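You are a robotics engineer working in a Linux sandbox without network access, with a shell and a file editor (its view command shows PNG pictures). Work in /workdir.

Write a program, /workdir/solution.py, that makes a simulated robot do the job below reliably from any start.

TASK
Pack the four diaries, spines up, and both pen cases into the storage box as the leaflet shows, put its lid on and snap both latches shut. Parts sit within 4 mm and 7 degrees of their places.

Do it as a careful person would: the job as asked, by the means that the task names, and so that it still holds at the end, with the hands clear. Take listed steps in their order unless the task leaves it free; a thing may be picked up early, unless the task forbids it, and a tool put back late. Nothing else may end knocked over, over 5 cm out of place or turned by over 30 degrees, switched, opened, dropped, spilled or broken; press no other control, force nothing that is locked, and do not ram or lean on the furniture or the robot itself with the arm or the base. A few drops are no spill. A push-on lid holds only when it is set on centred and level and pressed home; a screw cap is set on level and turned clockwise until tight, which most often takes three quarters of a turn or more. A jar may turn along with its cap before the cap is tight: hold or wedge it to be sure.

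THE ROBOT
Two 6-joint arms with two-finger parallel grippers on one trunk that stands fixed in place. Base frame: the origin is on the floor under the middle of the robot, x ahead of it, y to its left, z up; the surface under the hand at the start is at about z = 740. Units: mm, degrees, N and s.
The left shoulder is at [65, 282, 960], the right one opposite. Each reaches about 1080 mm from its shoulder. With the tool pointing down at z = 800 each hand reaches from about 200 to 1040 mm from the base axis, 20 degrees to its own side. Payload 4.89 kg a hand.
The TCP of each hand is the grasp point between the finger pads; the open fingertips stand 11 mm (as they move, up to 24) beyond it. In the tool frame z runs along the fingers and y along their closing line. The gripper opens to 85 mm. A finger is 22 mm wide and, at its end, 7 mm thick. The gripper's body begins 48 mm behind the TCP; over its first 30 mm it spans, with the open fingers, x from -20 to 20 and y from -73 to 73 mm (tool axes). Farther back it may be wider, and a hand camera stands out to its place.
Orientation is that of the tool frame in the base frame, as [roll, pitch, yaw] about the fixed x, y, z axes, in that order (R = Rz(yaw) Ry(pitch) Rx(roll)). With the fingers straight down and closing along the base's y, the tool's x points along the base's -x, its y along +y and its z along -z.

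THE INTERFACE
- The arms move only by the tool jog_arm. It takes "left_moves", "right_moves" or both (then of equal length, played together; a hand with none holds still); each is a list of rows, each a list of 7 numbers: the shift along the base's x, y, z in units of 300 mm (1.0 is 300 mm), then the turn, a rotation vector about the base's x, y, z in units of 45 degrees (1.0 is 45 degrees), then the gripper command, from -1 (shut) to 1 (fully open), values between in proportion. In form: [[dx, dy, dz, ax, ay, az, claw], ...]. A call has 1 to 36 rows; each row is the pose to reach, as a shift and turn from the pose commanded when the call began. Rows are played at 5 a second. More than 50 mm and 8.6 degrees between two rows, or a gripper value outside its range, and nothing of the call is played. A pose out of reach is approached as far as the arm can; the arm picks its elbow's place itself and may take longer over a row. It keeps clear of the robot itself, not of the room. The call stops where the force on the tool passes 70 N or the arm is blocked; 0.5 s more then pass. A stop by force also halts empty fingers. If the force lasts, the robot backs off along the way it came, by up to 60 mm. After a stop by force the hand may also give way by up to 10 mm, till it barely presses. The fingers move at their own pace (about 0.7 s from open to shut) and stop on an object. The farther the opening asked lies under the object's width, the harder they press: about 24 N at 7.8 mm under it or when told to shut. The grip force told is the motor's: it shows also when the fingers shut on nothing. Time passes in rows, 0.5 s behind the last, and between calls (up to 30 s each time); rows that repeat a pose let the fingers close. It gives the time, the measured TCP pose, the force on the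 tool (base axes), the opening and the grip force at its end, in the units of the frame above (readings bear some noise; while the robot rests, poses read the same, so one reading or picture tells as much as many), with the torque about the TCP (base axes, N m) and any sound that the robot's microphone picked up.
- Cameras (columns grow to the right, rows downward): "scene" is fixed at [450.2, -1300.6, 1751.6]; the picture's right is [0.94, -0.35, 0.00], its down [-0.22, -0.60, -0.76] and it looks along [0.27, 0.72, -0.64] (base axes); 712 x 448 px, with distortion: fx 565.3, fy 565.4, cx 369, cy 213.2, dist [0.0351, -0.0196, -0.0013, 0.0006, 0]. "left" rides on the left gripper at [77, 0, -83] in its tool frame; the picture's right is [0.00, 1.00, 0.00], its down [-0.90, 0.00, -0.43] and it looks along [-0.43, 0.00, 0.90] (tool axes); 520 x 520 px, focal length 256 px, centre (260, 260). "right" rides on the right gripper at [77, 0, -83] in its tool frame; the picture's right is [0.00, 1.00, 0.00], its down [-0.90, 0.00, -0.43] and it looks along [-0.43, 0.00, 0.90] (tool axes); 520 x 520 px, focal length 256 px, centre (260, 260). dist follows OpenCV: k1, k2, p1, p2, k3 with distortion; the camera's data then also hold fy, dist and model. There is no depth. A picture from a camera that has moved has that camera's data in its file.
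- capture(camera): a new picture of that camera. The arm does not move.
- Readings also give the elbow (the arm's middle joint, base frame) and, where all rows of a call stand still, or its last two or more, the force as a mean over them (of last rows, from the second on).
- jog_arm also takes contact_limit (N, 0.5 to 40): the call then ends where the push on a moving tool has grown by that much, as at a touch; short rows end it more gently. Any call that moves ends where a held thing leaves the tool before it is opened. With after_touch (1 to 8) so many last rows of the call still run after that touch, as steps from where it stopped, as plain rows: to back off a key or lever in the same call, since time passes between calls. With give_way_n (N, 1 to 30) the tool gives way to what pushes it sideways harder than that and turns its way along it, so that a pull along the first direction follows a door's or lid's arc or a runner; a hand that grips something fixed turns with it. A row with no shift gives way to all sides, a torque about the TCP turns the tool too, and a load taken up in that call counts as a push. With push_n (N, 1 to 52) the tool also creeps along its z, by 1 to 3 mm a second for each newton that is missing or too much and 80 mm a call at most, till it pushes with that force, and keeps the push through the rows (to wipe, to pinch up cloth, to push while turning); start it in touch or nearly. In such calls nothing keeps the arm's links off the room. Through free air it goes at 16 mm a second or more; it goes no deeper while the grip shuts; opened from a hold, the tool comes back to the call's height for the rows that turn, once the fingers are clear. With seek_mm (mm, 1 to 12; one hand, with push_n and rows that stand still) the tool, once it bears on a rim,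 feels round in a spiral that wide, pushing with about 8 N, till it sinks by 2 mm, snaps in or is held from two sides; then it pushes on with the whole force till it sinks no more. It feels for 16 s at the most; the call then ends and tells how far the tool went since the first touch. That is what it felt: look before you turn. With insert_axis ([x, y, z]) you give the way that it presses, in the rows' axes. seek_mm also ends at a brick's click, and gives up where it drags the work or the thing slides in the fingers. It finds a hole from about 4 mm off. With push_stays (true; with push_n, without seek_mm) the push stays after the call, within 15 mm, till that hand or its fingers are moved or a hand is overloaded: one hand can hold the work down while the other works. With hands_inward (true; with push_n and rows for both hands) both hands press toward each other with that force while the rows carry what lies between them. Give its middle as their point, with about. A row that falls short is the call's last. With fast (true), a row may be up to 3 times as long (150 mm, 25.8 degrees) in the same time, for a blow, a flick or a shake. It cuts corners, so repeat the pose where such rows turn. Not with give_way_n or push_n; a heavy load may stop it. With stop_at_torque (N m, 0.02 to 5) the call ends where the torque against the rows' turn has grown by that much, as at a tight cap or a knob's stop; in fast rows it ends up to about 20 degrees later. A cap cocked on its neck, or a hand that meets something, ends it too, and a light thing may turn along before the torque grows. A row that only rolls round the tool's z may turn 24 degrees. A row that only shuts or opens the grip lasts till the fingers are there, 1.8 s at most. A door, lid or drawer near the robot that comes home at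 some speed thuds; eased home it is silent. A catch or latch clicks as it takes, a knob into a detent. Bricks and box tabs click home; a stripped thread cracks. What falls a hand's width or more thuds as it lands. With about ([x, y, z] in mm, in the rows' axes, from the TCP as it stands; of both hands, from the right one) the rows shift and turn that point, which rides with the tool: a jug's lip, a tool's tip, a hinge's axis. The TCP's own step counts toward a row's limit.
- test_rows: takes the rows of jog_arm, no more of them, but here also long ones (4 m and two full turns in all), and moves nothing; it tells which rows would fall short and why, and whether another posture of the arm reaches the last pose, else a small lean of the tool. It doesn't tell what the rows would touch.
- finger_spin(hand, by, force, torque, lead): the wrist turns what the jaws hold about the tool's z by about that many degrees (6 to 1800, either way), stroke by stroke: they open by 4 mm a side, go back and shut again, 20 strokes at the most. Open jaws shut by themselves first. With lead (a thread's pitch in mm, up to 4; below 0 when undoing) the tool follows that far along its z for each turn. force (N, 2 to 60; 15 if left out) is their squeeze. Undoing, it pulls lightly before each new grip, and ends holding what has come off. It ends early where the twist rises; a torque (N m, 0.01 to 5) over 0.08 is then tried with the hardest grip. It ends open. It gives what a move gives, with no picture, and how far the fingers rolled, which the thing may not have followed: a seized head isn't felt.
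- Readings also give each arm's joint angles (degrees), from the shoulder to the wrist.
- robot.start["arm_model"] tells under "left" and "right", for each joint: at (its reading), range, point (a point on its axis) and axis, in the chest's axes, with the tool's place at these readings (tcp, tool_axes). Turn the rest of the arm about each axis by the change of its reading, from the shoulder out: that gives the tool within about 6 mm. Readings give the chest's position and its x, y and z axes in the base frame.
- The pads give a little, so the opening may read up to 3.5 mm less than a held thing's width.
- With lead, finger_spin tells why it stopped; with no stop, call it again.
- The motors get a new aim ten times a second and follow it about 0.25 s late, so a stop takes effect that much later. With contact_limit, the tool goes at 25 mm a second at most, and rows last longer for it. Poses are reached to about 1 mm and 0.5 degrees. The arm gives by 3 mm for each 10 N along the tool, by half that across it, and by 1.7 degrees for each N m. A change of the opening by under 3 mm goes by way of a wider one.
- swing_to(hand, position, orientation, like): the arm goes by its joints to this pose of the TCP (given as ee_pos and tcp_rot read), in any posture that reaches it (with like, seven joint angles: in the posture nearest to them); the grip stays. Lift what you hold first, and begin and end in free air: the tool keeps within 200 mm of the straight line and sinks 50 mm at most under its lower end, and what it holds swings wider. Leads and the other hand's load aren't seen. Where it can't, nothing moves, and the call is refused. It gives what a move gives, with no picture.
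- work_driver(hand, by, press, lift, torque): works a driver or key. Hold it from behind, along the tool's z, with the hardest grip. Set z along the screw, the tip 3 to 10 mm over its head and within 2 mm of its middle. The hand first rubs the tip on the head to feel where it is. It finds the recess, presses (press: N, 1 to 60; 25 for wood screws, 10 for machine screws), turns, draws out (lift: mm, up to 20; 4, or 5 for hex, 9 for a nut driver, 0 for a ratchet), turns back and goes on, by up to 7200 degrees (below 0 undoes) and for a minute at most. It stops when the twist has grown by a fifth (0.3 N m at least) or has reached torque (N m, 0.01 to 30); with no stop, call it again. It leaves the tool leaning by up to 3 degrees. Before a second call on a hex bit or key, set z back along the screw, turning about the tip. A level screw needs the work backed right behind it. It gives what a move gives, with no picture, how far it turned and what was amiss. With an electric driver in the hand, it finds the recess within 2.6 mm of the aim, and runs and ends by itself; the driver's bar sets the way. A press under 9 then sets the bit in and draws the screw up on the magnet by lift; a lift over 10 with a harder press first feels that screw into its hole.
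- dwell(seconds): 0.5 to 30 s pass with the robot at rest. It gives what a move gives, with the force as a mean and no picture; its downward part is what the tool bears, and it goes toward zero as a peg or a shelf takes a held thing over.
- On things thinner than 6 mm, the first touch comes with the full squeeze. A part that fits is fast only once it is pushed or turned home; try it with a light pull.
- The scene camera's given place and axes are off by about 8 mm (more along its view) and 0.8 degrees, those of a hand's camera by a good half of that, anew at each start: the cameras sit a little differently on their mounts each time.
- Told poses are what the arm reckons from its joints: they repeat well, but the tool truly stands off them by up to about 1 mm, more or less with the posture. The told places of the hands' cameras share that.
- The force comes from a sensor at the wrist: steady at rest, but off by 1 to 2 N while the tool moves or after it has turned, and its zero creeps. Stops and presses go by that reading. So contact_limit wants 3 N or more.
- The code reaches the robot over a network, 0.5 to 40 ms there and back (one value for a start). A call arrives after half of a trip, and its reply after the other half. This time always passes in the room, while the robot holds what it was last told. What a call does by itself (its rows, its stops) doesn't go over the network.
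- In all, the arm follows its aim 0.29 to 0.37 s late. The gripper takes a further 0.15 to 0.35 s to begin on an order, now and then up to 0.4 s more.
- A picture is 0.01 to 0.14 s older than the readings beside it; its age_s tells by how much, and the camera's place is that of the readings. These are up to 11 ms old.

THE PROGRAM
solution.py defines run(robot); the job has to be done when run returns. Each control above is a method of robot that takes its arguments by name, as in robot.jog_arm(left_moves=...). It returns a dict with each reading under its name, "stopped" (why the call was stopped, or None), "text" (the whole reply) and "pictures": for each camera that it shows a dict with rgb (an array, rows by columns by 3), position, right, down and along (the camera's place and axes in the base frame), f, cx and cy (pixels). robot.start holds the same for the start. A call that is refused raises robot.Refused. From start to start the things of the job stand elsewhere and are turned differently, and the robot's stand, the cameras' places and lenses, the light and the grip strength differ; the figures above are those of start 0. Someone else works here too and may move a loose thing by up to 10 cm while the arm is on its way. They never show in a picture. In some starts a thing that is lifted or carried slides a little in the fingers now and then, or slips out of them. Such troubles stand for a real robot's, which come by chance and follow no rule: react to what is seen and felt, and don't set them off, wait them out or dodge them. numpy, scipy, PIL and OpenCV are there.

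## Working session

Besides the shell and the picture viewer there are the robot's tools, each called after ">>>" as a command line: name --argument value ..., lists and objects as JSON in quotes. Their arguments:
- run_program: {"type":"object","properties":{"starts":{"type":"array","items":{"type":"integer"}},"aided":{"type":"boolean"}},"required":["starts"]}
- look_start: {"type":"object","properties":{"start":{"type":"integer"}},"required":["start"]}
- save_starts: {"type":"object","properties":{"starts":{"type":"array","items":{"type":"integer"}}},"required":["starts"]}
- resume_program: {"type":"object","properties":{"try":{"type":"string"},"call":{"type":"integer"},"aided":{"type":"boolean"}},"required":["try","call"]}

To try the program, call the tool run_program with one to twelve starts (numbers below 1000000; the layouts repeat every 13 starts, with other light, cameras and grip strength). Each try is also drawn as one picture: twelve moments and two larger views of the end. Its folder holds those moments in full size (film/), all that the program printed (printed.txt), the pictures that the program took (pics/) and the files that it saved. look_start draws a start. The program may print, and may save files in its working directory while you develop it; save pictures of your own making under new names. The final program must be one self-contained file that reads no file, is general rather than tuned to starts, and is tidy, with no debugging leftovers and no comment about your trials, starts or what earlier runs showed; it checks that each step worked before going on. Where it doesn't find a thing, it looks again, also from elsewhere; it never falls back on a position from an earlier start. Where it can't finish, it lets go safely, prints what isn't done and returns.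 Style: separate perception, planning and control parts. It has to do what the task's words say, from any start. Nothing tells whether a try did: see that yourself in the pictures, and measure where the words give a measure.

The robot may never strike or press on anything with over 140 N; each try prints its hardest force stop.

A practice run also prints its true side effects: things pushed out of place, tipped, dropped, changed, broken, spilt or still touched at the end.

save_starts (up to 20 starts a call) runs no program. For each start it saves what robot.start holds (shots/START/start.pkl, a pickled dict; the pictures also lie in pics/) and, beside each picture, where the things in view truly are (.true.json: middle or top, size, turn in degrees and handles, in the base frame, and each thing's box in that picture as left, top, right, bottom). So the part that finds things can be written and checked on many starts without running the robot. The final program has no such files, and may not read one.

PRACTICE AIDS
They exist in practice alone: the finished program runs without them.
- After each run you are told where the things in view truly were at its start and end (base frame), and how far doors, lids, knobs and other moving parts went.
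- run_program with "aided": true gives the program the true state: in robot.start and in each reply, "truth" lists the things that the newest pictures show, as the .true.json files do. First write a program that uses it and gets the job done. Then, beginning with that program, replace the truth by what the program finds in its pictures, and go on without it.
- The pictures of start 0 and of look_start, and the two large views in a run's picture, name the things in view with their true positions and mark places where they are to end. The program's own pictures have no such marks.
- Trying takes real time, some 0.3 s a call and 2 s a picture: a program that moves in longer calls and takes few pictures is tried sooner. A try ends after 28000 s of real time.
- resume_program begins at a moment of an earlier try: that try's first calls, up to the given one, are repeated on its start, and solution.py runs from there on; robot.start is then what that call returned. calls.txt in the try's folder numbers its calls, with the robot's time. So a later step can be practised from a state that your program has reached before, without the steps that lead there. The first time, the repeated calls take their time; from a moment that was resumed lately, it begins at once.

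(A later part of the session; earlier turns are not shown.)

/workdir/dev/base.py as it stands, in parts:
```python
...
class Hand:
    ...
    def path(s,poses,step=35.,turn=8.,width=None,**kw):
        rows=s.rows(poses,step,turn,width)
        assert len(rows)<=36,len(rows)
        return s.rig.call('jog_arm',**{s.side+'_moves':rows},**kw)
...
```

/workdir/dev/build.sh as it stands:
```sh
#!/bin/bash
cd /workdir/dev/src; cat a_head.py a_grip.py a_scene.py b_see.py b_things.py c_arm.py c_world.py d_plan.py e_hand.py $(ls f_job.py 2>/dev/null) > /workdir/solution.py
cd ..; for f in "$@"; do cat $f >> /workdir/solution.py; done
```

```bash
cd /workdir/dev/src; cat c_arm.py c_world.py d_plan.py
```

```text
# ======================================================================================
# Planning: the arms and what is in their way
# ======================================================================================

SIDES = {"left": 1.0, "right": -1.0}
UPPER_ARM, FOREARM, WRIST_ASIDE, WRIST_AHEAD, WRIST_TO_TCP = 425.0, 392.0, 134.0, 100.0, 242.1
ROOM_LEFT = 550.0               # the arms stay on this side of the left shoulder's column


def arm_root(side):
    return np.array([60.0, 420.0 * SIDES[side], 960.0])


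@dataclass
class Posture:
    slack: np.ndarray           # mm left till the arm is stretched; below 0 if out of range
    spin: np.ndarray            # the last joint's angle
    links: np.ndarray           # points in the wrist and the forearm


def posture(side, tools):
    """The arm's posture, elbow up, for each of the tool poses."""
    sign, root, axis = SIDES[side], arm_root(side), tools[..., :3, 2]
    wrist = tools[..., :3, 3] - WRIST_TO_TCP * axis - root
    radius = np.maximum(np.hypot(wrist[..., 0], wrist[..., 1]), WRIST_ASIDE)
    bearing = np.arctan2(wrist[..., 1], wrist[..., 0]) + sign * np.arcsin(WRIST_ASIDE / radius)
    ahead = np.stack([np.cos(bearing), np.sin(bearing), 0 * bearing], axis=-1)
    aside = np.stack([-np.sin(bearing), np.cos(bearing), 0 * bearing], axis=-1)
    link = np.cross(axis, aside)
    squareness = np.linalg.norm(link, axis=-1)
    link /= np.maximum(squareness, 1e-9)[..., None]
    knuckle = wrist - WRIST_AHEAD * link
    out, up = np.vecdot(knuckle, ahead), knuckle[..., 2]
    span = np.hypot(out, up)
    bend = np.arccos(np.clip((span**2 - UPPER_ARM**2 - FOREARM**2) / (2 * UPPER_ARM * FOREARM),
                             -1, 1))
    lift = np.arctan2(out, up) - np.arctan2(FOREARM * np.sin(bend),
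                                            UPPER_ARM + FOREARM * np.cos(bend))
    nod = np.degrees(lift + bend - np.arctan2(-link[..., 2], np.vecdot(link, ahead)))
    spin = sign * np.degrees(np.arctan2(-np.vecdot(tools[..., :3, 1], link),
                                        -np.vecdot(tools[..., :3, 0], link)))
    in_range = ((np.abs(spin) < 170) & (nod > -60) & (nod < 265) & (np.degrees(bend) < 150)
                & (squareness > 0.35))
    vertical = np.array([0.0, 0.0, 1.0])
    end = out[..., None] * ahead + up[..., None] * vertical
    elbow = UPPER_ARM * (np.sin(lift)[..., None] * ahead + np.cos(lift)[..., None] * vertical)
    links = np.stack([wrist, knuckle, end, 0.7 * end + 0.3 * elbow], axis=-2) + root
    slack = UPPER_ARM + FOREARM - span
    return Posture(np.where(in_range, slack, np.minimum(slack, -50.0)), spin, links)


def clearance(scene, points):
    """Distance from each point to the nearest thing."""
    def outside(excess):
        return np.linalg.norm(np.maximum(excess, 0), axis=-1) + np.minimum(excess.max(axis=-1), 0)

    flat = points.reshape(-1, 3)
    gaps = [flat[:, 2] - TABLE, ROOM_LEFT - flat[:, 1]]
    gaps += [outside(np.abs(transform(inv(pose), flat)) - half) for pose, half in scene.blocks()]
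    if LID in scene.places:
        local = transform(inv(scene.places[LID] @ frame(z=HANDLE_TOP - 12)), flat)
        gaps.append(outside(np.abs(local) - (LID.grip / 2, HANDLE_REACH, 12)))
    if scene.box is not None:
        local = transform(inv(scene.box), flat)
        plan, height = np.abs(local[:, :2]), local[:, 2]
        share = np.clip(height / TOP_BEAD[3], 0, 1)[:, None]
        bead = (1 - share) * FOOT_BEAD + share * TOP_BEAD
        wall = outside(plan - bead[:, :2] + bead[:, 2:3]) - bead[:, 2]
        gaps.append(np.hypot(wall, np.maximum(height - TOP_BEAD[3], 0)) - 1.6)
        gaps.append(np.hypot(np.maximum(np.abs(wall - 7) - 5, 0), height - FLANGE_BEAD[3]) - 2)
    return np.min(gaps, axis=0).reshape(points.shape[:-1])


def gripper_room(scene, tools, opening):
    balls = gripper_balls(opening)
    return (clearance(scene, transform(tools, balls[:, :3])) - balls[:, 3]).min(axis=-1)


def reachable(scene, side, tools, slack=4.0):
    arm = posture(side, tools)
    return (arm.slack > slack) & (clearance(scene, arm.links).min(axis=-1) > 65)


def passable(scene, side, tools, opening, load):
    """Whether the arm can follow these poses; load holds points that ride with the tool."""
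    arm = posture(side, tools)
    if arm.slack.min() < min(0.5, arm.slack[0]) or np.abs(np.diff(arm.spin)).max() > 90:
        return False
    rooms = [gripper_room(scene, tools, opening), clearance(scene, arm.links).min(axis=-1) - 53]
    if load is not None:
        rooms.append(clearance(scene, transform(tools, load)).min(axis=-1))
    return all(room.min() >= min(12.0, room[0] - 1, room[-1] - 1) for room in rooms)


def toward_root(side, point):
    way = (arm_root(side) - point) * (1, 1, 0)
    return way / np.linalg.norm(way)


def raised(side, tool, pivot, height):
    """The tool lifted by this height and tipped back about the pivot as the reach demands."""
    axis = np.cross((0, 0, 1), toward_root(side, pivot))
    tips = np.tile(frame(*pivot) @ frame(z=height), (16, 1, 1))
    tips[:, :3, :3] = Rotation.from_rotvec(np.arange(0, 32, 2)[:, None] * axis, True).as_matrix()
    tools = tips @ frame(*-pivot) @ tool
    return tools[np.argmax(np.minimum(posture(side, tools).slack, 10.0))]


def hovering(side, tool, height):
    return raised(side, tool, tool[:3, 3] + FINGERTIP * tool[:3, 2], height)


def transit(scene, side, start, goal, opening, load=None):
    """Legs of close-set poses that lead through free air from start to goal, or None."""
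    def drawn_in(tool, back, up):
        return frame(*(back * toward_root(side, tool[:3, 3]) + (0, 0, up))) @ tool

    level = max(start[2, 3], goal[2, 3])
    for back, up in ((0, None), (0, 0), (40, 30), (100, 30), (60, 110), (180, 60), (260, 160)):
        a, b = (tool if up is None else drawn_in(tool, back, level + up - tool[2, 3])
                for tool in (start, goal))
        for long_way in (False, True):
            legs = [blend(start, a, 10, 4), blend(a, b, 10, 4, long_way), blend(b, goal, 10, 4)]
            if passable(scene, side, np.concatenate([[start], *legs]), opening, load):
                return legs
    return None


def viewpoint(scene, side, target, distance, turn=0.0, slope=0.0):
    """A tool pose whose camera looks at the target from above, as steeply as the arm can.

    turn spins the camera about its line of sight; slope is that line's least angle to the vertical.
    """
    back = toward_root(side, target)
    bearing = math.degrees(math.atan2(-back[1], -back[0]))
    tools = (frame(*target, tilt=-np.arange(slope, 66, 3), yaw=bearing)
             @ frame(z=distance, yaw=turn) @ frame(tilt=8) @ DOWN @ frame(*-CAMERA))
    usable = reachable(scene, side, tools, 12.0) & (gripper_room(scene, tools, 85) > 25)
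    return tools[np.argmax(usable)] if usable.any() else None


# ======================================================================================
# Planning: grasps, carries and latch strokes
# ======================================================================================

CARRY_HEIGHT = TABLE + BOX_RIM + 18     # of a carried thing's lowest point


def grips_of(thing):
    """Tool poses in the thing's frame, and what each costs in safety."""
    if thing is LID:
        lean, tilt, flip = combinations(range(-30, 31, 5), (0, -4, 4, -8, 8), (-90, 90))
        tips = frame(z=HANDLE_FOOT + 1 + 0.2 * np.abs(lean) + 0.3 * np.abs(tilt), roll=lean,
                     tilt=tilt)
        cost = np.abs(lean) / 15 + np.abs(tilt) / 2
    else:
        shifts = np.array([0, -1, 1, -2, 2]) * (10 if thing.weight > 2 else 20)
        lean, shift, depth, flip = combinations(
            (0, -7, 7, -14, 14, -21, 21, -29, 29, -37, 37, -45, 45), shifts, (26, 21, 16), (-90, 90))
        camera_low = lean * np.sign(flip)
        tips = frame(y=shift, z=thing.size[2] - depth, roll=lean)
        cost = (lean / 22)**2 + (shift * thing.weight / 70)**2 + (26 - depth) / 6
        cost[(depth > 36 - 19.5 * np.tan(np.radians(np.abs(lean)))) | (camera_low > 22)] = np.inf
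    grips = tips @ frame(yaw=flip) @ DOWN @ frame(z=-FINGERTIP)
    return grips[np.isfinite(cost)], cost[np.isfinite(cost)]


@dataclass(frozen=True)
class Dock:
    """How a thing is held at its place: tipped within the slot's play and raised a little."""
    tilt: float
    rise: float
    spare: float                # the open fingers' width beyond the thing's

    def offset(self, thing):
        edge = thing.size[0] / 2 * abs(math.sin(math.radians(self.tilt)))
        return frame(z=20 + edge + self.rise, tilt=self.tilt) @ frame(z=-20)

    def meeting(self, thing, place, grips):
        """The tool at its docked slant, with the fingertips round the still upright thing."""
        tools = place @ self.offset(thing) @ grips
        tip = (0, 0, FINGERTIP, 1)
        tools[..., 3] += place @ grips @ tip - tools @ tip
        return tools


def best_docks(scene, side, thing, place, grips, taking):
    """For each grip the best dock at this place, and its cost: infinite where there is none."""
    if thing is LID:
        docks = [Dock(0, 0, 22)]
    elif taking:
        docks = [Dock(tilt, 0, spare) for tilt in (0, -3, 3, -6, 6) for spare in (11, 7)]
    else:
        docks = [Dock(tilt, rise, 5) for tilt in (0, -2.5, 2.5, -5, 5) for rise in (0, 6, 12)]
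    costs = np.full((len(docks), len(grips)), np.inf)
    for cost, dock in zip(costs, docks):
        own = (dock.tilt / 4.5)**2 + dock.rise / 2 + (dock.spare == 7)
        held = place @ dock.offset(thing) @ grips
        tools = dock.meeting(thing, place, grips) if taking else held
        open_to = (own < costs.min(axis=0)) & reachable(scene, side, tools, 1.5)
        if open_to.any():
            arm = posture(side, tools[open_to])
            room = gripper_room(scene, tools[open_to], thing.grip + dock.spare)
            cost[open_to] = np.where(room < -0.3, np.inf, own + np.maximum(3.5 - room, 0)**2 / 4
                                     + np.maximum(14 - arm.slack, 0)**2 / 30
                                     + np.maximum(np.abs(arm.spin) - 150, 0) / 5)
    return [docks[k] for k in costs.argmin(axis=0)], costs.min(axis=0)


def carried_above(side, thing, pose, grip):
    """The tool pose at which the thing, lifted straight up from this pose, clears everything."""
    height = max(CARRY_HEIGHT - pose[2, 3], 45.0)
    for _ in range(3):
        top = raised(side, pose @ grip, pose[:3, 3], height)
        height += max(CARRY_HEIGHT - transform(top, load_points(thing, grip))[:, 2].min(), 0)
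    return top


def load_points(thing, grip):
    return transform(inv(grip), block_points(thing))


@dataclass
class Carry:
    side: str
    grip: np.ndarray
    dock: Dock                  # where the thing is taken
    goal: Spot
    cost: float


def best_carries(scene, thing, place, goals):
    """For each goal that one hand can take the thing to from this place, the safest way."""
    grips, grip_costs = grips_of(thing)
    takes = {side: best_docks(scene, side, thing, place, grips, True) for side in SIDES}
    for goal in goals:
        options = []
        for side, (docks, costs) in takes.items():
            usable = np.flatnonzero(np.isfinite(costs))
            if len(usable):
                puts = best_docks(scene, side, thing, scene.at(goal), grips[usable], False)
                options += [(Carry(side, grips[k], docks[k], goal, grip_costs[k] + costs[k] + cost),
                             put) for k, put, cost in zip(usable, *puts) if np.isfinite(cost)]
        for carry, put in sorted(options, key=lambda option: option[0].cost)[:12]:
            ends = [carried_above(carry.side, thing, pose @ dock.offset(thing), carry.grip)
                    for pose, dock in ((place, carry.dock), (scene.at(goal), put))]
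            if transit(scene, carry.side, *ends, thing.grip, load_points(thing, carry.grip)):
                yield carry
                break


def spare_spots(scene, thing):
    """The empty places, other than its home, where the thing could wait, either way round."""
    owners = [LID] if thing is LID else [part for part in PARTS if part.grip >= thing.grip]
    spots = [Spot(owner, in_box, turn) for in_box in (True, False) for owner in owners
             for turn in (0, 180) if (owner != thing if in_box else owner in scene.stands)]
    return [spot for spot in spots
            if all(apart(scene.at(spot), pose)[0] > 20 for pose in scene.places.values())]


def plan_carry(scene, thing):
    """The next carry toward the thing's home: straight there, or to a spot for a new grip."""
    def cheapest(carries):
        return min(carries, key=lambda carry: carry.cost, default=None)

    place, rest = scene.places[thing], scene.without(thing)
    homes = [Spot(thing, True, turn) for turn in ((0,) if thing.size == DIARY else (0, 180))]
    carries = list(best_carries(rest, thing, place, homes))
    if thing is not LID and all(carry.cost > 9 for carry in carries):
        for first in best_carries(rest, thing, place, spare_spots(scene, thing)):
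            second = cheapest(best_carries(rest, thing, scene.at(first.goal), homes))
            if second:
                extra = 2 if first.goal.in_box else 3.5
                carries.append(replace(first, cost=first.cost + second.cost + extra))
    return cheapest(carries)


@dataclass
class Stroke:
    side: str
    tools: np.ndarray           # poses in the hinge's frame, beginning and ending in free air
    cost: float


def lift_stroke(attitude, bearing):
    """The shut fingers slide under the open latch's edge and follow it up its arc."""
    along = attitude[:3, 2]
    upward = (0, 0, 1) - along[2] * along
    contact = (FINGERTIP - 14) * along + 11 * upward / np.linalg.norm(upward)
    angles = np.radians(np.arange(122, 45, -12))
    across = LATCH_HALF * math.sin(math.radians(bearing))
    arc = frame(27.8 * np.sin(angles), across, 27.8 * np.cos(angles)) @ frame(*-contact) @ attitude
    under = frame(z=-10) @ arc[0]
    return np.array([under @ frame(z=-40), under, *arc, frame(x=18) @ arc[-1] @ frame(z=-15)])


def press_stroke(attitude, bearing):
    """The shut fingers push the raised latch in over the lid."""
    corners = transform(attitude, combinations((-11, 11), (-7, 7), (FINGERTIP,)).T)
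    leading = corners[corners[:, 0] < corners[:, 0].min() + 1].mean(axis=0)
    tool = frame(*((0, 0, 19) - leading)) @ attitude
    balls = gripper_balls(0)
    centres = transform(tool, balls[:, :3])
    innermost = (centres[:, 0] - balls[:, 3])[centres[:, 2] < 29].min(initial=0.0)
    return frame(x=np.array([34, 20, 1, 34]) - innermost) @ tool


@functools.cache
def strokes_of(shape):
    """The stroke for each attitude of the tool that may serve, and what each costs."""
    leans, swing = ((63, 55, 47, 40), 105) if shape is lift_stroke else ((55, 47, 40, 25, 10), 150)
    bearing, lean, roll = combinations(range(-swing, swing + 1, 15), leans, (180, -90, 90))
    attitudes = frame(tilt=lean, yaw=bearing) @ frame(yaw=roll) @ DOWN
    return (np.array([shape(*pair) for pair in zip(attitudes, bearing)]),
            (bearing / 50)**2 + np.abs(lean - 55) / 15 + (roll != 180))


def plan_stroke(scene, end, shape, prefer=None):
    """The handiest way to make a stroke at the latch of this end of the box, or None."""
    hinge, rest = scene.hinge(end), replace(scene, shut=scene.shut | {end})
    strokes, costs = strokes_of(shape)
    options = []
    for side in SIDES:
        slack = posture(side, hinge @ strokes).slack.min(axis=1)
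        total = costs + 2 * (prefer not in (None, side)) + np.exp(1 - slack / 15)
        options += [Stroke(side, strokes[k], total[k]) for k in np.flatnonzero(slack > 4)]
    for stroke in sorted(options, key=lambda option: option.cost):
        tools = hinge @ stroke.tools
        if (gripper_room(rest, tools, 0).min() > 1.5 and gripper_room(scene, tools[:2], 0).min() > 1
                and reachable(scene, stroke.side, tools).all()):
            return stroke
    return None


def awkwardness(scene):
    """How hard the latches and the end slots are to get at where the box stands."""
    packed = replace(scene, places={thing: scene.home(thing) for thing in (*PARTS, LID)})
    strokes = [plan_stroke(packed, end, lift_stroke) for end in (1, -1)]
    if not all(strokes):
        return math.inf
    worst = max(stroke.cost for stroke in strokes)
    for part in PARTS:
        if abs(part.slot) > 100:
            grips, costs = grips_of(part)
            worst = max(worst, min(
                (costs + best_docks(Scene(scene.box), side, part, scene.home(part), grips,
                                    False)[1]).min() for side in SIDES) - 2)
    return worst


def plan_drag(scene):
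    """The side and the tool's poses to drag the box by its rim to where all of it is within reach.

    None if it stands well enough or there is no room.
    """
    present = awkwardness(scene)
    if present < 6:
        return None
    others = Scene(None, {thing: pose for thing, pose in scene.places.items()
                          if not scene.in_box(pose)}, scene.stands)
    latches = combinations((-HINGE[0] - 31, HINGE[0] + 31), range(-42, 43, 14), (128, 144)).T
    hull = np.vstack([BOX_OUTLINE.points + (0, 0, 12), latches])
    least = min(8.0, clearance(others, transform(scene.box, hull)).min() - 1)
    moves = combinations((0, -20, -38, -70, -110), (0, -20, 20, -60, 60), (0, -12, 12, -24, 24)).T
    for x, y, turn in sorted(moves, key=lambda move: np.linalg.norm(move * (1, 1, 1.3))):
        goal = frame(x, y) @ scene.box @ frame(yaw=turn)
        boxes = np.array([scene.box, *blend(scene.box, goal, 5, 2)])
        if (clearance(others, transform(boxes, hull)).min() < least
                or transform(goal, hull[hull[:, 2] < 20])[:, 0].min() < TABLE_FRONT
                or awkwardness(scene.with_box(goal)) > min(5.5, present - 1)):
            continue
        walls = [frame(yaw=way) @ frame(TOP_BEAD[way % 180 // 90], 0, BOX_RIM - 9, yaw=flip) @ DOWN
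                 @ frame(z=-FINGERTIP) for way in range(0, 360, 90) for flip in (-90, 90)]
        for wall in sorted(walls, key=lambda wall: (scene.box @ wall)[0, 3]):
            for side in SIDES:
                if (reachable(scene, side, boxes @ wall, 15).all()
                        and np.ptp(posture(side, boxes @ wall).spin) < 90):
                    return side, boxes @ wall
    return None
```

```bash
cd /workdir/dev/src; cat e_hand.py f_job.py
```

```text
# ======================================================================================
# Control: one hand
# ======================================================================================

def paced(tools, step, turn):
    """Splits a path into calls: for each the places and rotations of rows that ease in and out."""
    places, rotations = tools[:, :3, 3], Rotation.from_matrix(tools[:, :3, :3])
    effort = np.maximum(np.linalg.norm(np.diff(places, axis=0), axis=1) / step,
                        np.degrees((rotations[1:] * rotations[:-1].inv()).magnitude()) / turn)
    clock = np.append(0, np.cumsum(effort + 1e-6))
    calls = math.ceil(clock[-1] / 32)
    count = np.arange(1, math.ceil(clock[-1] / calls) + 3)
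    speeds = np.append(np.minimum(np.minimum(count, count[::-1]) / 2.5, 1), 0)
    for call in range(calls):
        times = np.minimum((call + np.cumsum(speeds) / speeds.sum()) / calls, 1) * clock[-1]
        yield (np.column_stack([np.interp(times, clock, axis) for axis in places.T]),
               Slerp(clock, rotations)(times))


class Hand:
    """One arm with its gripper and its camera."""

    def __init__(self, robot, side):
        self.robot, self.side = robot, side
        self.readings = robot.start
        self.opening = 85.0             # as last ordered
        self.mount = told_mount(robot.start["pictures"][side], self.pose)
        self.clicked = False

    @property
    def pose(self):
        return frame(*self.readings[f"{self.side}_ee_pos"], *self.readings[f"{self.side}_tcp_rot"])

    @property
    def width(self):
        return self.readings[f"{self.side}_width"]

    def jog(self, moves, **options):
        rows = [[*map(float, move), self.opening / 42.5 - 1] for move in moves]
        try:
            self.readings = self.robot.jog_arm(**{f"{self.side}_moves": rows}, **options)
        except self.robot.Refused as refusal:
            raise Trouble(f"a move was refused: {refusal}") from refusal
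        self.clicked |= "click" in str(self.readings.get("heard"))
        return self.readings["stopped"]

    def grip(self, opening):
        self.opening = float(opening)
        self.jog(np.zeros((1, 6)))

    def follow(self, tools, step=35.0, turn=8.0, **options):
        """Goes along the poses by so much a row; tells why it stopped early, if it did."""
        if len(tools) == 1 and close(self.pose, tools[0], 0.3, 0.15):
            return None
        for places, rotations in paced(np.array([self.pose, *tools]), step, turn):
            start = self.pose
            turns = (rotations * Rotation.from_matrix(start[:3, :3]).inv()).as_rotvec(degrees=True)
            stopped = self.jog(np.hstack([(places - start[:3, 3]) / 300, turns / 45]), **options)
            if stopped:
                return stopped
        return None

    def move(self, tools, step=35.0, turn=8.0):
        """Goes along poses at which it should touch nothing."""
        stopped = self.follow(tools, step, turn)
        if stopped or not close(self.pose, tools[-1], 6, 3):
            raise Trouble(f"the {self.side} hand did not arrive: {stopped or 'it fell short'}")

    def travel(self, scene, goal, load=None):
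        """Goes to the goal round all that is in the way; load holds points of what it carries."""
        legs = transit(scene, self.side, self.pose, goal, max(self.width, self.opening), load)
        if legs is None:
            raise Trouble(f"there is no free way for the {self.side} hand")
        for leg in legs:
            self.move(leg, *(() if load is None else (25.0, 6.5)))

    def look(self):
        picture = self.robot.capture(camera=self.side)["pictures"][self.side]
        return View(picture, self.mount, self.pose, self.width)


# ======================================================================================
# Control: looking
# ======================================================================================

LOOKOUTS = [np.array([x, y, TABLE]) for x in (830, 950, 720) for y in (-200, 100, -620, 300, -800)]
HOVER = 85.0


def other_side(side):
    return next(other for other in SIDES if other != side)


class Workplace:
    """Both hands, and what is known about the table: moves the cameras to keep that up to date."""

    def __init__(self, robot):
        self.hands = {side: Hand(robot, side) for side in SIDES}
        self.scene = Scene()

    def park(self, side):
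        hand, place = self.hands[side], frame(420, 310 * SIDES[side], 1090) @ DOWN
        if not close(hand.pose, place, 10, 5):
            hand.travel(self.scene, place)

    def alone(self, side):
        """This hand, with the other one out of its way."""
        self.park(other_side(side))
        return self.hands[side]

    def view_of(self, hand, target, distance, turn=0.0, slope=0.0):
        tool = viewpoint(self.scene, hand.side, target, distance, turn, slope)
        if tool is None:
            raise Trouble(f"the {hand.side} camera can't be brought over {np.round(target[:2])}")
        hand.travel(self.scene, tool)
        if hand.opening < 85:
            hand.grip(85)
        return hand.look()

    def overviews(self, near):
        """Views from above: first of the given places, then of the whole table."""
        for target in itertools.chain(near, LOOKOUTS):
            hand = self.alone("left" if target[1] > -30 else "right")
            yield self.view_of(hand, np.append(target[:2], TABLE), 520)

    def calibrate_cameras(self):
        """Finds the box, how each camera sits on its hand, and which end of the box is which."""
        for first in self.overviews([]):
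            rough = find_box(first, (), None, FREE)
            if rough.good(0.7, 100):
                break
        else:
            raise Trouble("the box is nowhere to be seen")
        self.scene.box = frame(*rough.pose[:2, 3], TABLE, yaw=heading(rough.pose))
        for side in ("right", "left"):
            hand, middle = self.alone(side), self.scene.box[:3, 3] + (0, 0, 80)
            views = [first] if first.mount is hand.mount else [
                self.view_of(hand, middle + (0, 150 * SIDES[side], 0), 440)]
            views += [self.view_of(hand, middle, *way)
                      for way in ((330, -115, 0), (300, 0, 25), (290, 115, 0))]
            box, misses = calibrate(views, self.scene.box)
            if max(misses) > 0.8:
                raise Trouble(f"the {side} camera's views of the box do not agree")
            self.scene.box = box if rib_contrast(views, box) > 0 else box @ frame(yaw=180)

    def see_box(self, view, held=()):
        """Takes the box's pose from this view; tells whether it is about where it was."""
        result = find_box(view, [*self.scene.blocks(), *held], self.scene.box)
        if result.good(0.5, 20):
            self.scene = self.scene.with_box(result.pose)
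        return result.good(0.5, 20)

    def see(self, view, thing):
        """Takes a thing's pose from this view; tells whether it is about where it was."""
        pose = find_thing(view, thing, self.scene.without(thing).blocks(), self.scene.places[thing])
        if pose is not None:
            self.note(thing, pose)
        return pose is not None

    def note(self, thing, pose):
        """Records a pose. A part that is still in its slot of the rack tells where the rack is."""
        scene = self.scene
        before = scene.places.get(thing)
        pose = facing(pose, np.eye(4) if before is None else before)
        if thing not in scene.stands and not scene.in_box(pose):
            scene.stands[thing] = pose
        elif scene.stands.get(thing) is before is not None:
            if thing is not LID and not close(before, pose, 8, 4):
                for part in set(PARTS) & set(scene.stands):
                    stand = pose @ inv(before) @ scene.stands[part]
                    if scene.places.get(part) is scene.stands[part]:
                        scene.places[part] = stand
                    scene.stands[part] = stand
            scene.stands[thing] = pose
        scene.places[thing] = pose

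    def seek_box(self, views, held=()):
        for view in views:
            if self.see_box(view, held):
                return view
            rough = find_box(view, held)
            remembered = self.scene
            self.scene = self.scene.with_box(facing(rough.pose, self.scene.box))
            if rough.found >= 60 and self.see_box(view, held):
                return view
            self.scene = remembered
        raise Trouble("the box is nowhere to be seen")

    def seek(self, things):
        """Looks for these things where they were last seen, then all over the table."""
        missing = list(things)
        near = (self.scene.places[thing][:3, 3] for thing in things
                if thing in missing and thing in self.scene.places)
        for view in self.overviews(near):
            for thing in list(missing):
                if not (thing in self.scene.places and self.see(view, thing)):
                    pose = find_anywhere(view, thing, self.scene)
                    if pose is None:
                        continue
                    self.note(thing, pose)
                missing.remove(thing)
            if not missing:
                return
        raise Trouble(f"not seen standing anywhere: {', '.join(thing.name for thing in missing)}")

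    def survey(self):
        self.seek_box(self.overviews([self.scene.box[:3, 3]]))
        self.seek((*PARTS, LID))


# ======================================================================================
# Control: carrying
# ======================================================================================

class Mover:
    """Takes one thing up and sets it down again."""

    def __init__(self, work, thing):
        self.work, self.thing = work, thing
        self.hand = self.grip = None

    def run(self):
        carry = self.approach()
        self.take(carry)
        self.put(carry.goal)

    def approach(self):
        """Hovers over the thing, as often as it turns out to stand elsewhere."""
        work, thing = self.work, self.thing
        for _ in range(5):
            carry, place = plan_carry(work.scene, thing), work.scene.places[thing]
            if carry is None:
                raise Trouble(f"no hand can carry the {thing.name} from where it is")
            self.hand, self.grip = work.alone(carry.side), carry.grip
            self.hand.travel(work.scene, self.over(carry.dock.meeting(thing, place, carry.grip)))
            if not work.see(self.hand.look(), thing):
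                work.survey()
            elif close(place, work.scene.places[thing], 3, 1.5):
                return carry
        raise Trouble(f"the {thing.name} is not where it was seen before")

    def over(self, tool):
        return hovering(self.hand.side, tool, 160 if self.thing is LID else HOVER)

    def holding(self):
        return -4.5 < self.hand.width - self.thing.grip < 2

    def take(self, carry):
        work, thing, hand = self.work, self.thing, self.hand
        place = work.scene.places[thing]
        meeting, held = carry.dock.meeting(thing, place, self.grip), place @ carry.dock.offset(thing)
        hand.grip(thing.grip + carry.dock.spare)
        if hand.follow([self.over(meeting), meeting], 5, 2, contact_limit=6):
            hand.move([self.over(meeting)], 10)
            raise Trouble(f"the fingers met something on their way down to the {thing.name}")
        if carry.dock.tilt:
            hand.grip(thing.grip + 3)
            hand.move([held @ self.grip], 3)
        hand.grip(0)
        if not self.holding():
            width = hand.width
            self.release(place, carry.dock)
            raise Trouble(f"the fingers shut to {width:.0f} mm, not on the {thing.name}")
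        top = carried_above(hand.side, thing, held, self.grip)
        if hand.follow([part_way(hand.pose, top, 40)], 5, 2, contact_limit=15):
            hand.move([held @ self.grip], 5)
            self.release(place, carry.dock)
            raise Trouble(f"the {thing.name} caught on something")
        work.scene = work.scene.without(thing)
        hand.move([top], 15, 4)

    def release(self, place, dock):
        self.work.scene.places[self.thing] = place
        self.hand.grip(self.thing.grip + dock.spare)
        self.hand.move([self.over(self.hand.pose)], 8, 3)

    def inspect(self):
        """Measures how the thing sits in the fingers and where the box is."""
        work, thing, hand = self.work, self.thing, self.hand
        if not self.holding():
            raise Trouble(f"the {thing.name} has left the fingers")
        views = [hand.look()]
        if thing is LID:
            views.append(next(self.side_views()))
        grip = find_in_hand(views, thing, hand.pose, self.grip)
        if grip is not None:
            self.grip = grip
        held = [solid(thing, hand.pose @ inv(self.grip))]
        work.seek_box(itertools.chain(views[-1:], self.side_views()), held)

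    def side_views(self):
        """Views of the box by the other hand, which keeps its distance."""
        work = self.work
        for slope in (55, 45):
            yield work.view_of(work.hands[other_side(self.hand.side)],
                               work.scene.box[:3, 3] + (0, 0, 100), 500, 0, slope)

    def docking(self, spot):
        """The dock for setting the thing down at this spot as it sits in the fingers, or None."""
        scene = self.work.scene
        docks, costs = best_docks(scene, self.hand.side, self.thing, scene.at(spot),
                                  self.grip[None], False)
        return docks[0] if np.isfinite(costs[0]) else None

    def put(self, goal):
        """Sets the thing down at the goal or, failing that, wherever it can wait."""
        for spot in (goal, *spare_spots(self.work.scene, self.thing)):
            for aside in (0, 0, 2.5, -2.5):
                if self.docking(spot) and self.lower(spot, aside):
                    return
        raise Trouble(f"the {self.thing.name} can't be set down")

    def lower(self, spot, aside):
        """One try, with a fresh look at each stage; it ends let go, or lifted clear again."""
        work, thing, hand = self.work, self.thing, self.hand

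        def ends(dock):
            seat = work.scene.at(spot) @ frame(x=aside) @ dock.offset(thing)
            return seat @ self.grip, carried_above(hand.side, thing, seat, self.grip)

        dock = self.docking(spot)
        seat, top = ends(dock)
        hand.travel(work.scene, top, load_points(thing, self.grip))
        for height in (20 if thing is LID else 58, -1):
            self.inspect()
            if not self.docking(spot) or not close(seat, ends(dock)[0], 8, 3):
                break
            dock = self.docking(spot)
            seat, top = ends(dock)
            level = part_way(seat, top, hand.pose[2, 3] - seat[2, 3])
            stopped = hand.follow([level, part_way(seat, top, max(height, 5))], 5, 1.5,
                                  contact_limit=6)
            if height < 0 and not stopped:
                hand.follow([part_way(seat, top, height)], 1.2, 1, contact_limit=5)
            if stopped or height < 0:
                self.inspect()
                offset = inv(ends(dock)[0] @ inv(self.grip)) @ hand.pose @ inv(self.grip)
                trace_note("seat", thing, offset, (stopped, dock))
                if abs(offset[2, 3]) < 5 and slant(offset) < 4:
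                    self.release(work.scene.at(spot), dock)
                    return True
                break
        hand.move([carried_above(hand.side, thing, hand.pose @ inv(self.grip), self.grip)], 10, 3)
        return False


# ======================================================================================
# Control: the job
# ======================================================================================

class Job:
    def __init__(self, robot):
        self.work = Workplace(robot)

    def is_home(self, thing, within):
        scene = self.work.scene
        pose, home = scene.places[thing], scene.home(thing)
        offset = inv(home) @ (pose if thing.size == DIARY else facing(pose, home))
        trace_note("home", thing, offset, None)
        return np.linalg.norm(offset[:3, 3]) <= within and abs(heading(offset)) < 3

    def prepare(self):
        self.work.calibrate_cameras()
        self.work.seek((*PARTS, LID))

    def bring_box_near(self):
        """Drags the box a little where a latch or a slot is out of reach."""
        work = self.work
        for _ in range(3):
            drag, box = plan_drag(work.scene), work.scene.box
            if drag is None:
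                return
            side, tools = drag
            hand = work.alone(side)
            hand.travel(work.scene, hovering(side, tools[0], 120))
            work.seek_box(itertools.chain([hand.look()], work.overviews([box[:3, 3]])))
            if not close(box, work.scene.box, 3, 1):
                continue
            hand.grip(22)
            hand.travel(work.scene, hovering(side, tools[0], 30))
            if not hand.follow(tools[:1], 4, 2, contact_limit=6):
                hand.grip(0)
                hand.follow(tools[1:], 3, 1.5, contact_limit=25)
                hand.grip(22)
            hand.move([hovering(side, hand.pose, 60)], 10)
            work.seek_box(work.overviews([box[:3, 3]]))

    def place(self, thing):
        work = self.work
        for attempt in range(6):
            if self.is_home(thing, 2.8 if attempt < 4 else 3.6):
                return
            mover = Mover(work, thing)
            mover.run()
            view = mover.hand.look()
            if not (work.see_box(next(mover.side_views()) if thing is LID else view)
                    and work.see(view, thing)):
                work.survey()
        raise Trouble(f"the {thing.name} does not stay in its place")

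    def check_latches(self):
        work = self.work
        view = next(work.overviews([work.scene.box[:3, 3]]))
        lid = work.scene.places[LID]
        work.see(view, LID)
        covers = {end: latch_cover(view, work.scene.places[LID] @ inv(lid) @ work.scene.hinge(end))
                  for end in (1, -1)}
        print("covers", covers)

    def latch(self, end):
        work, side = self.work, None
        for shape in (lift_stroke, press_stroke):
            stroke = plan_stroke(work.scene, end, shape, side)
            if stroke is None:
                raise Trouble("a latch is out of reach")
            side = stroke.side
            hand = work.alone(side)
            hand.grip(0)
            hand.travel(work.scene, work.scene.hinge(end) @ stroke.tools[0])
            work.see_box(hand.look())
            tools = work.scene.hinge(end) @ stroke.tools
            hand.clicked = False
            stopped = hand.follow(tools[:2], 5, 2, contact_limit=6)
            stopped = stopped or hand.follow(tools[2:-1], 2, 2, contact_limit=9)
            hand.move(tools[-1:], 8)
            trace_note("stroke", None, (end, side, stroke.cost), (stopped, hand.clicked))
        if hand.clicked:
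            work.scene.shut |= {end}


def run(robot):
    job = Job(robot)
    job.prepare()
    job.bring_box_near()
    for thing in (*PARTS, LID):
        job.place(thing)
    job.check_latches()
    for end in (1, -1):
        job.latch(end)
    job.check_latches()
    for side in SIDES:
        job.work.park(side)
```

```bash
cd /workdir/dev; ./build.sh dbg.py; python -c "import sys; sys.path.insert(0,'/workdir'); import numpy, scipy, cv2; print(numpy.__version__, scipy.__version__, cv2.__version__, sys.version)"; cat lib.py
```

```text
2.3.5 1.16.1 4.12.0 3.13.15 (main, Aug  5 2026, 12:25:43) [GCC 15.3.0]
import numpy as np, cv2, json, pickle
from PIL import Image
from scipy.spatial.transform import Rotation as Rot
class Cam:
    def __init__(s,d,rgb=None):
        s.p=np.array(d['position'],float); s.R=np.array([d['right'],d['down'],d['along']],float)
        s.fx=d['f']; s.fy=d.get('fy',d['f']); s.cx=d['cx']; s.cy=d['cy']; s.dist=np.array(d.get('dist',[0]*5),float)
        s.rgb=d.get('rgb',rgb)
        s.K=np.array([[s.fx,0,s.cx],[0,s.fy,s.cy],[0,0,1]])
    def proj(s,P):
        P=np.atleast_2d(np.array(P,float)); q=(P-s.p)@s.R.T
        return cv2.projectPoints(q,np.zeros(3),np.zeros(3),s.K,s.dist)[0].reshape(-1,2)
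    def ray(s,uv):
        uv=np.atleast_2d(np.array(uv,float)); n=cv2.undistortPoints(uv.reshape(-1,1,2),s.K,s.dist).reshape(-1,2)
        d=np.c_[n,np.ones(len(n))]@s.R; return d/np.linalg.norm(d,axis=1,keepdims=True)
    def onz(s,uv,z):
        d=s.ray(uv); return s.p+d*((z-s.p[2])/d[:,2])[:,None]
def load(path):
    path=path.replace('.png','')
    return Cam(json.load(open(path+'.json')),np.array(Image.open(path+'.png').convert('RGB')))
def tri(obs):
    A=np.zeros((3,3));b=np.zeros(3)
    for c,uv in obs:
        d=c.ray(uv)[0]; M=np.eye(3)-np.outer(d,d); A+=M; b+=M@c.p
    return np.linalg.solve(A,b)
def truth(s):
    th={}
    for c in ['scene','left','right']:
        for t in json.load(open(f'/workdir/shots/{s}/pics/000_{c}.true.json'))['things']: th[t['name']]=t
    return th
def start(s): return pickle.load(open(f'/workdir/shots/{s}/start.pkl','rb'))
def montage(ims,cols,path,scale=1):
    ims=[np.array(Image.open(i).convert('RGB')) if isinstance(i,str) else i for i in ims]
    ims=[np.dstack([i]*3) if i.ndim==2 else i for i in ims]
    if scale!=1: ims=[cv2.resize(i,None,fx=scale,fy=scale,interpolation=cv2.INTER_CUBIC if scale>1 else cv2.INTER_AREA) for i in ims]
    h=max(i.shape[0] for i in ims); w=max(i.shape[1] for i in ims); rows=-(-len(ims)//cols)
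    W=np.zeros((rows*h,cols*w,3),np.uint8)
    for k,i in enumerate(ims): W[(k//cols)*h:(k//cols)*h+i.shape[0],(k%cols)*w:(k%cols)*w+i.shape[1]]=i
    Image.fromarray(W).save(path)
```

>>> run_program --starts '[2]' --aided true

```text
start 2: the program ran to its end; ended at 552 s after 287 calls; force stops 0; side effects: none; picture: runs/014_start2/film.png
truly, at the start (base frame, mm): ribbed storage box middle [773.0, -190.0, 822.0], turned -90.0 degrees; blue diary middle [773.0, 102.0, 812.0], turned 173.0 degrees; pink diary middle [921.0, 84.0, 812.0], turned 173.0 degrees; purple diary middle [721.0, 108.0, 812.0], turned 173.0 degrees; white diary middle [869.0, 91.0, 812.0], turned 173.0 degrees; green pen case middle [821.0, 96.0, 810.0], turned 173.0 degrees; yellow pen case middle [673.0, 114.0, 810.0], turned 173.0 degrees; handled box lid middle [909.0, -576.0, 760.0], turned -155.0 degrees; right ribbed box latch middle [775.0, -375.0, 876.0], turned to 120.0 degrees (shut 0.0, open 120.0); left ribbed box latch middle [772.0, -5.0, 876.0], turned to 120.0 degrees (shut 0.0, open 120.0); book rack middle [800.0, 99.0, 762.0], turned -7.0 degrees
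truly, at the end (base frame, mm): ribbed storage box middle [771.0, -191.0, 822.0], turned -90.0 degrees; blue diary middle [773.0, -81.0, 806.0], turned 90.0 degrees; pink diary middle [771.0, -129.0, 806.0], turned 90.0 degrees; purple diary middle [769.0, -177.0, 806.0], turned 90.0 degrees; white diary middle [914.0, -4.0, 810.0], turned 174.0 degrees; green pen case middle [823.0, 96.0, 810.0], turned 173.0 degrees; yellow pen case middle [675.0, 113.0, 810.0], turned 174.0 degrees; handled box lid middle [909.0, -576.0, 760.0], turned -155.0 degrees; left ribbed box latch middle [771.0, -5.0, 876.0], turned to 120.0 degrees (shut 0.0, open 120.0); packing leaflet middle [1098.0, -111.0, 873.0], turned -91.0 degrees; book rack middle [801.0, 98.0, 762.0], turned -7.0 degrees; right ribbed box latch middle [770.0, -376.0, 876.0], turned to 120.0 degrees (shut 0.0, open 120.0)
truly, parts that move: right ribbed box latch turns from 0 (shut) to 120 (open) degrees: 120 at the start, 120 to 120 on the way, 120 at the end; left ribbed box latch turns from 0 (shut) to 120 (open) degrees: 120 at the start, 120 to 120 on the way, 120 at the end
Traceback (most recent call last):
  File "solution.py", line 1545, in run
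    try: globals().get('EXPERIMENT',_run)(Spy(robot))
         ~~~~~~~~~~~~~~~~~~~~~~~~~~~~~~~~^^^^^^^^^^^^
  File "solution.py", line 1482, in run
    job.place(thing)
    ~~~~~~~~~^^^^^^^
  File "solution.py", line 1440, in place
    mover.run()
    ~~~~~~~~~^^
  File "solution.py", line 1269, in run
    carry = self.approach()
  File "solution.py", line 1286, in approach
    raise Trouble(f"the {thing.name} is not where it was seen before")
<run_path>.Trouble: the white diary is not where it was seen before
```

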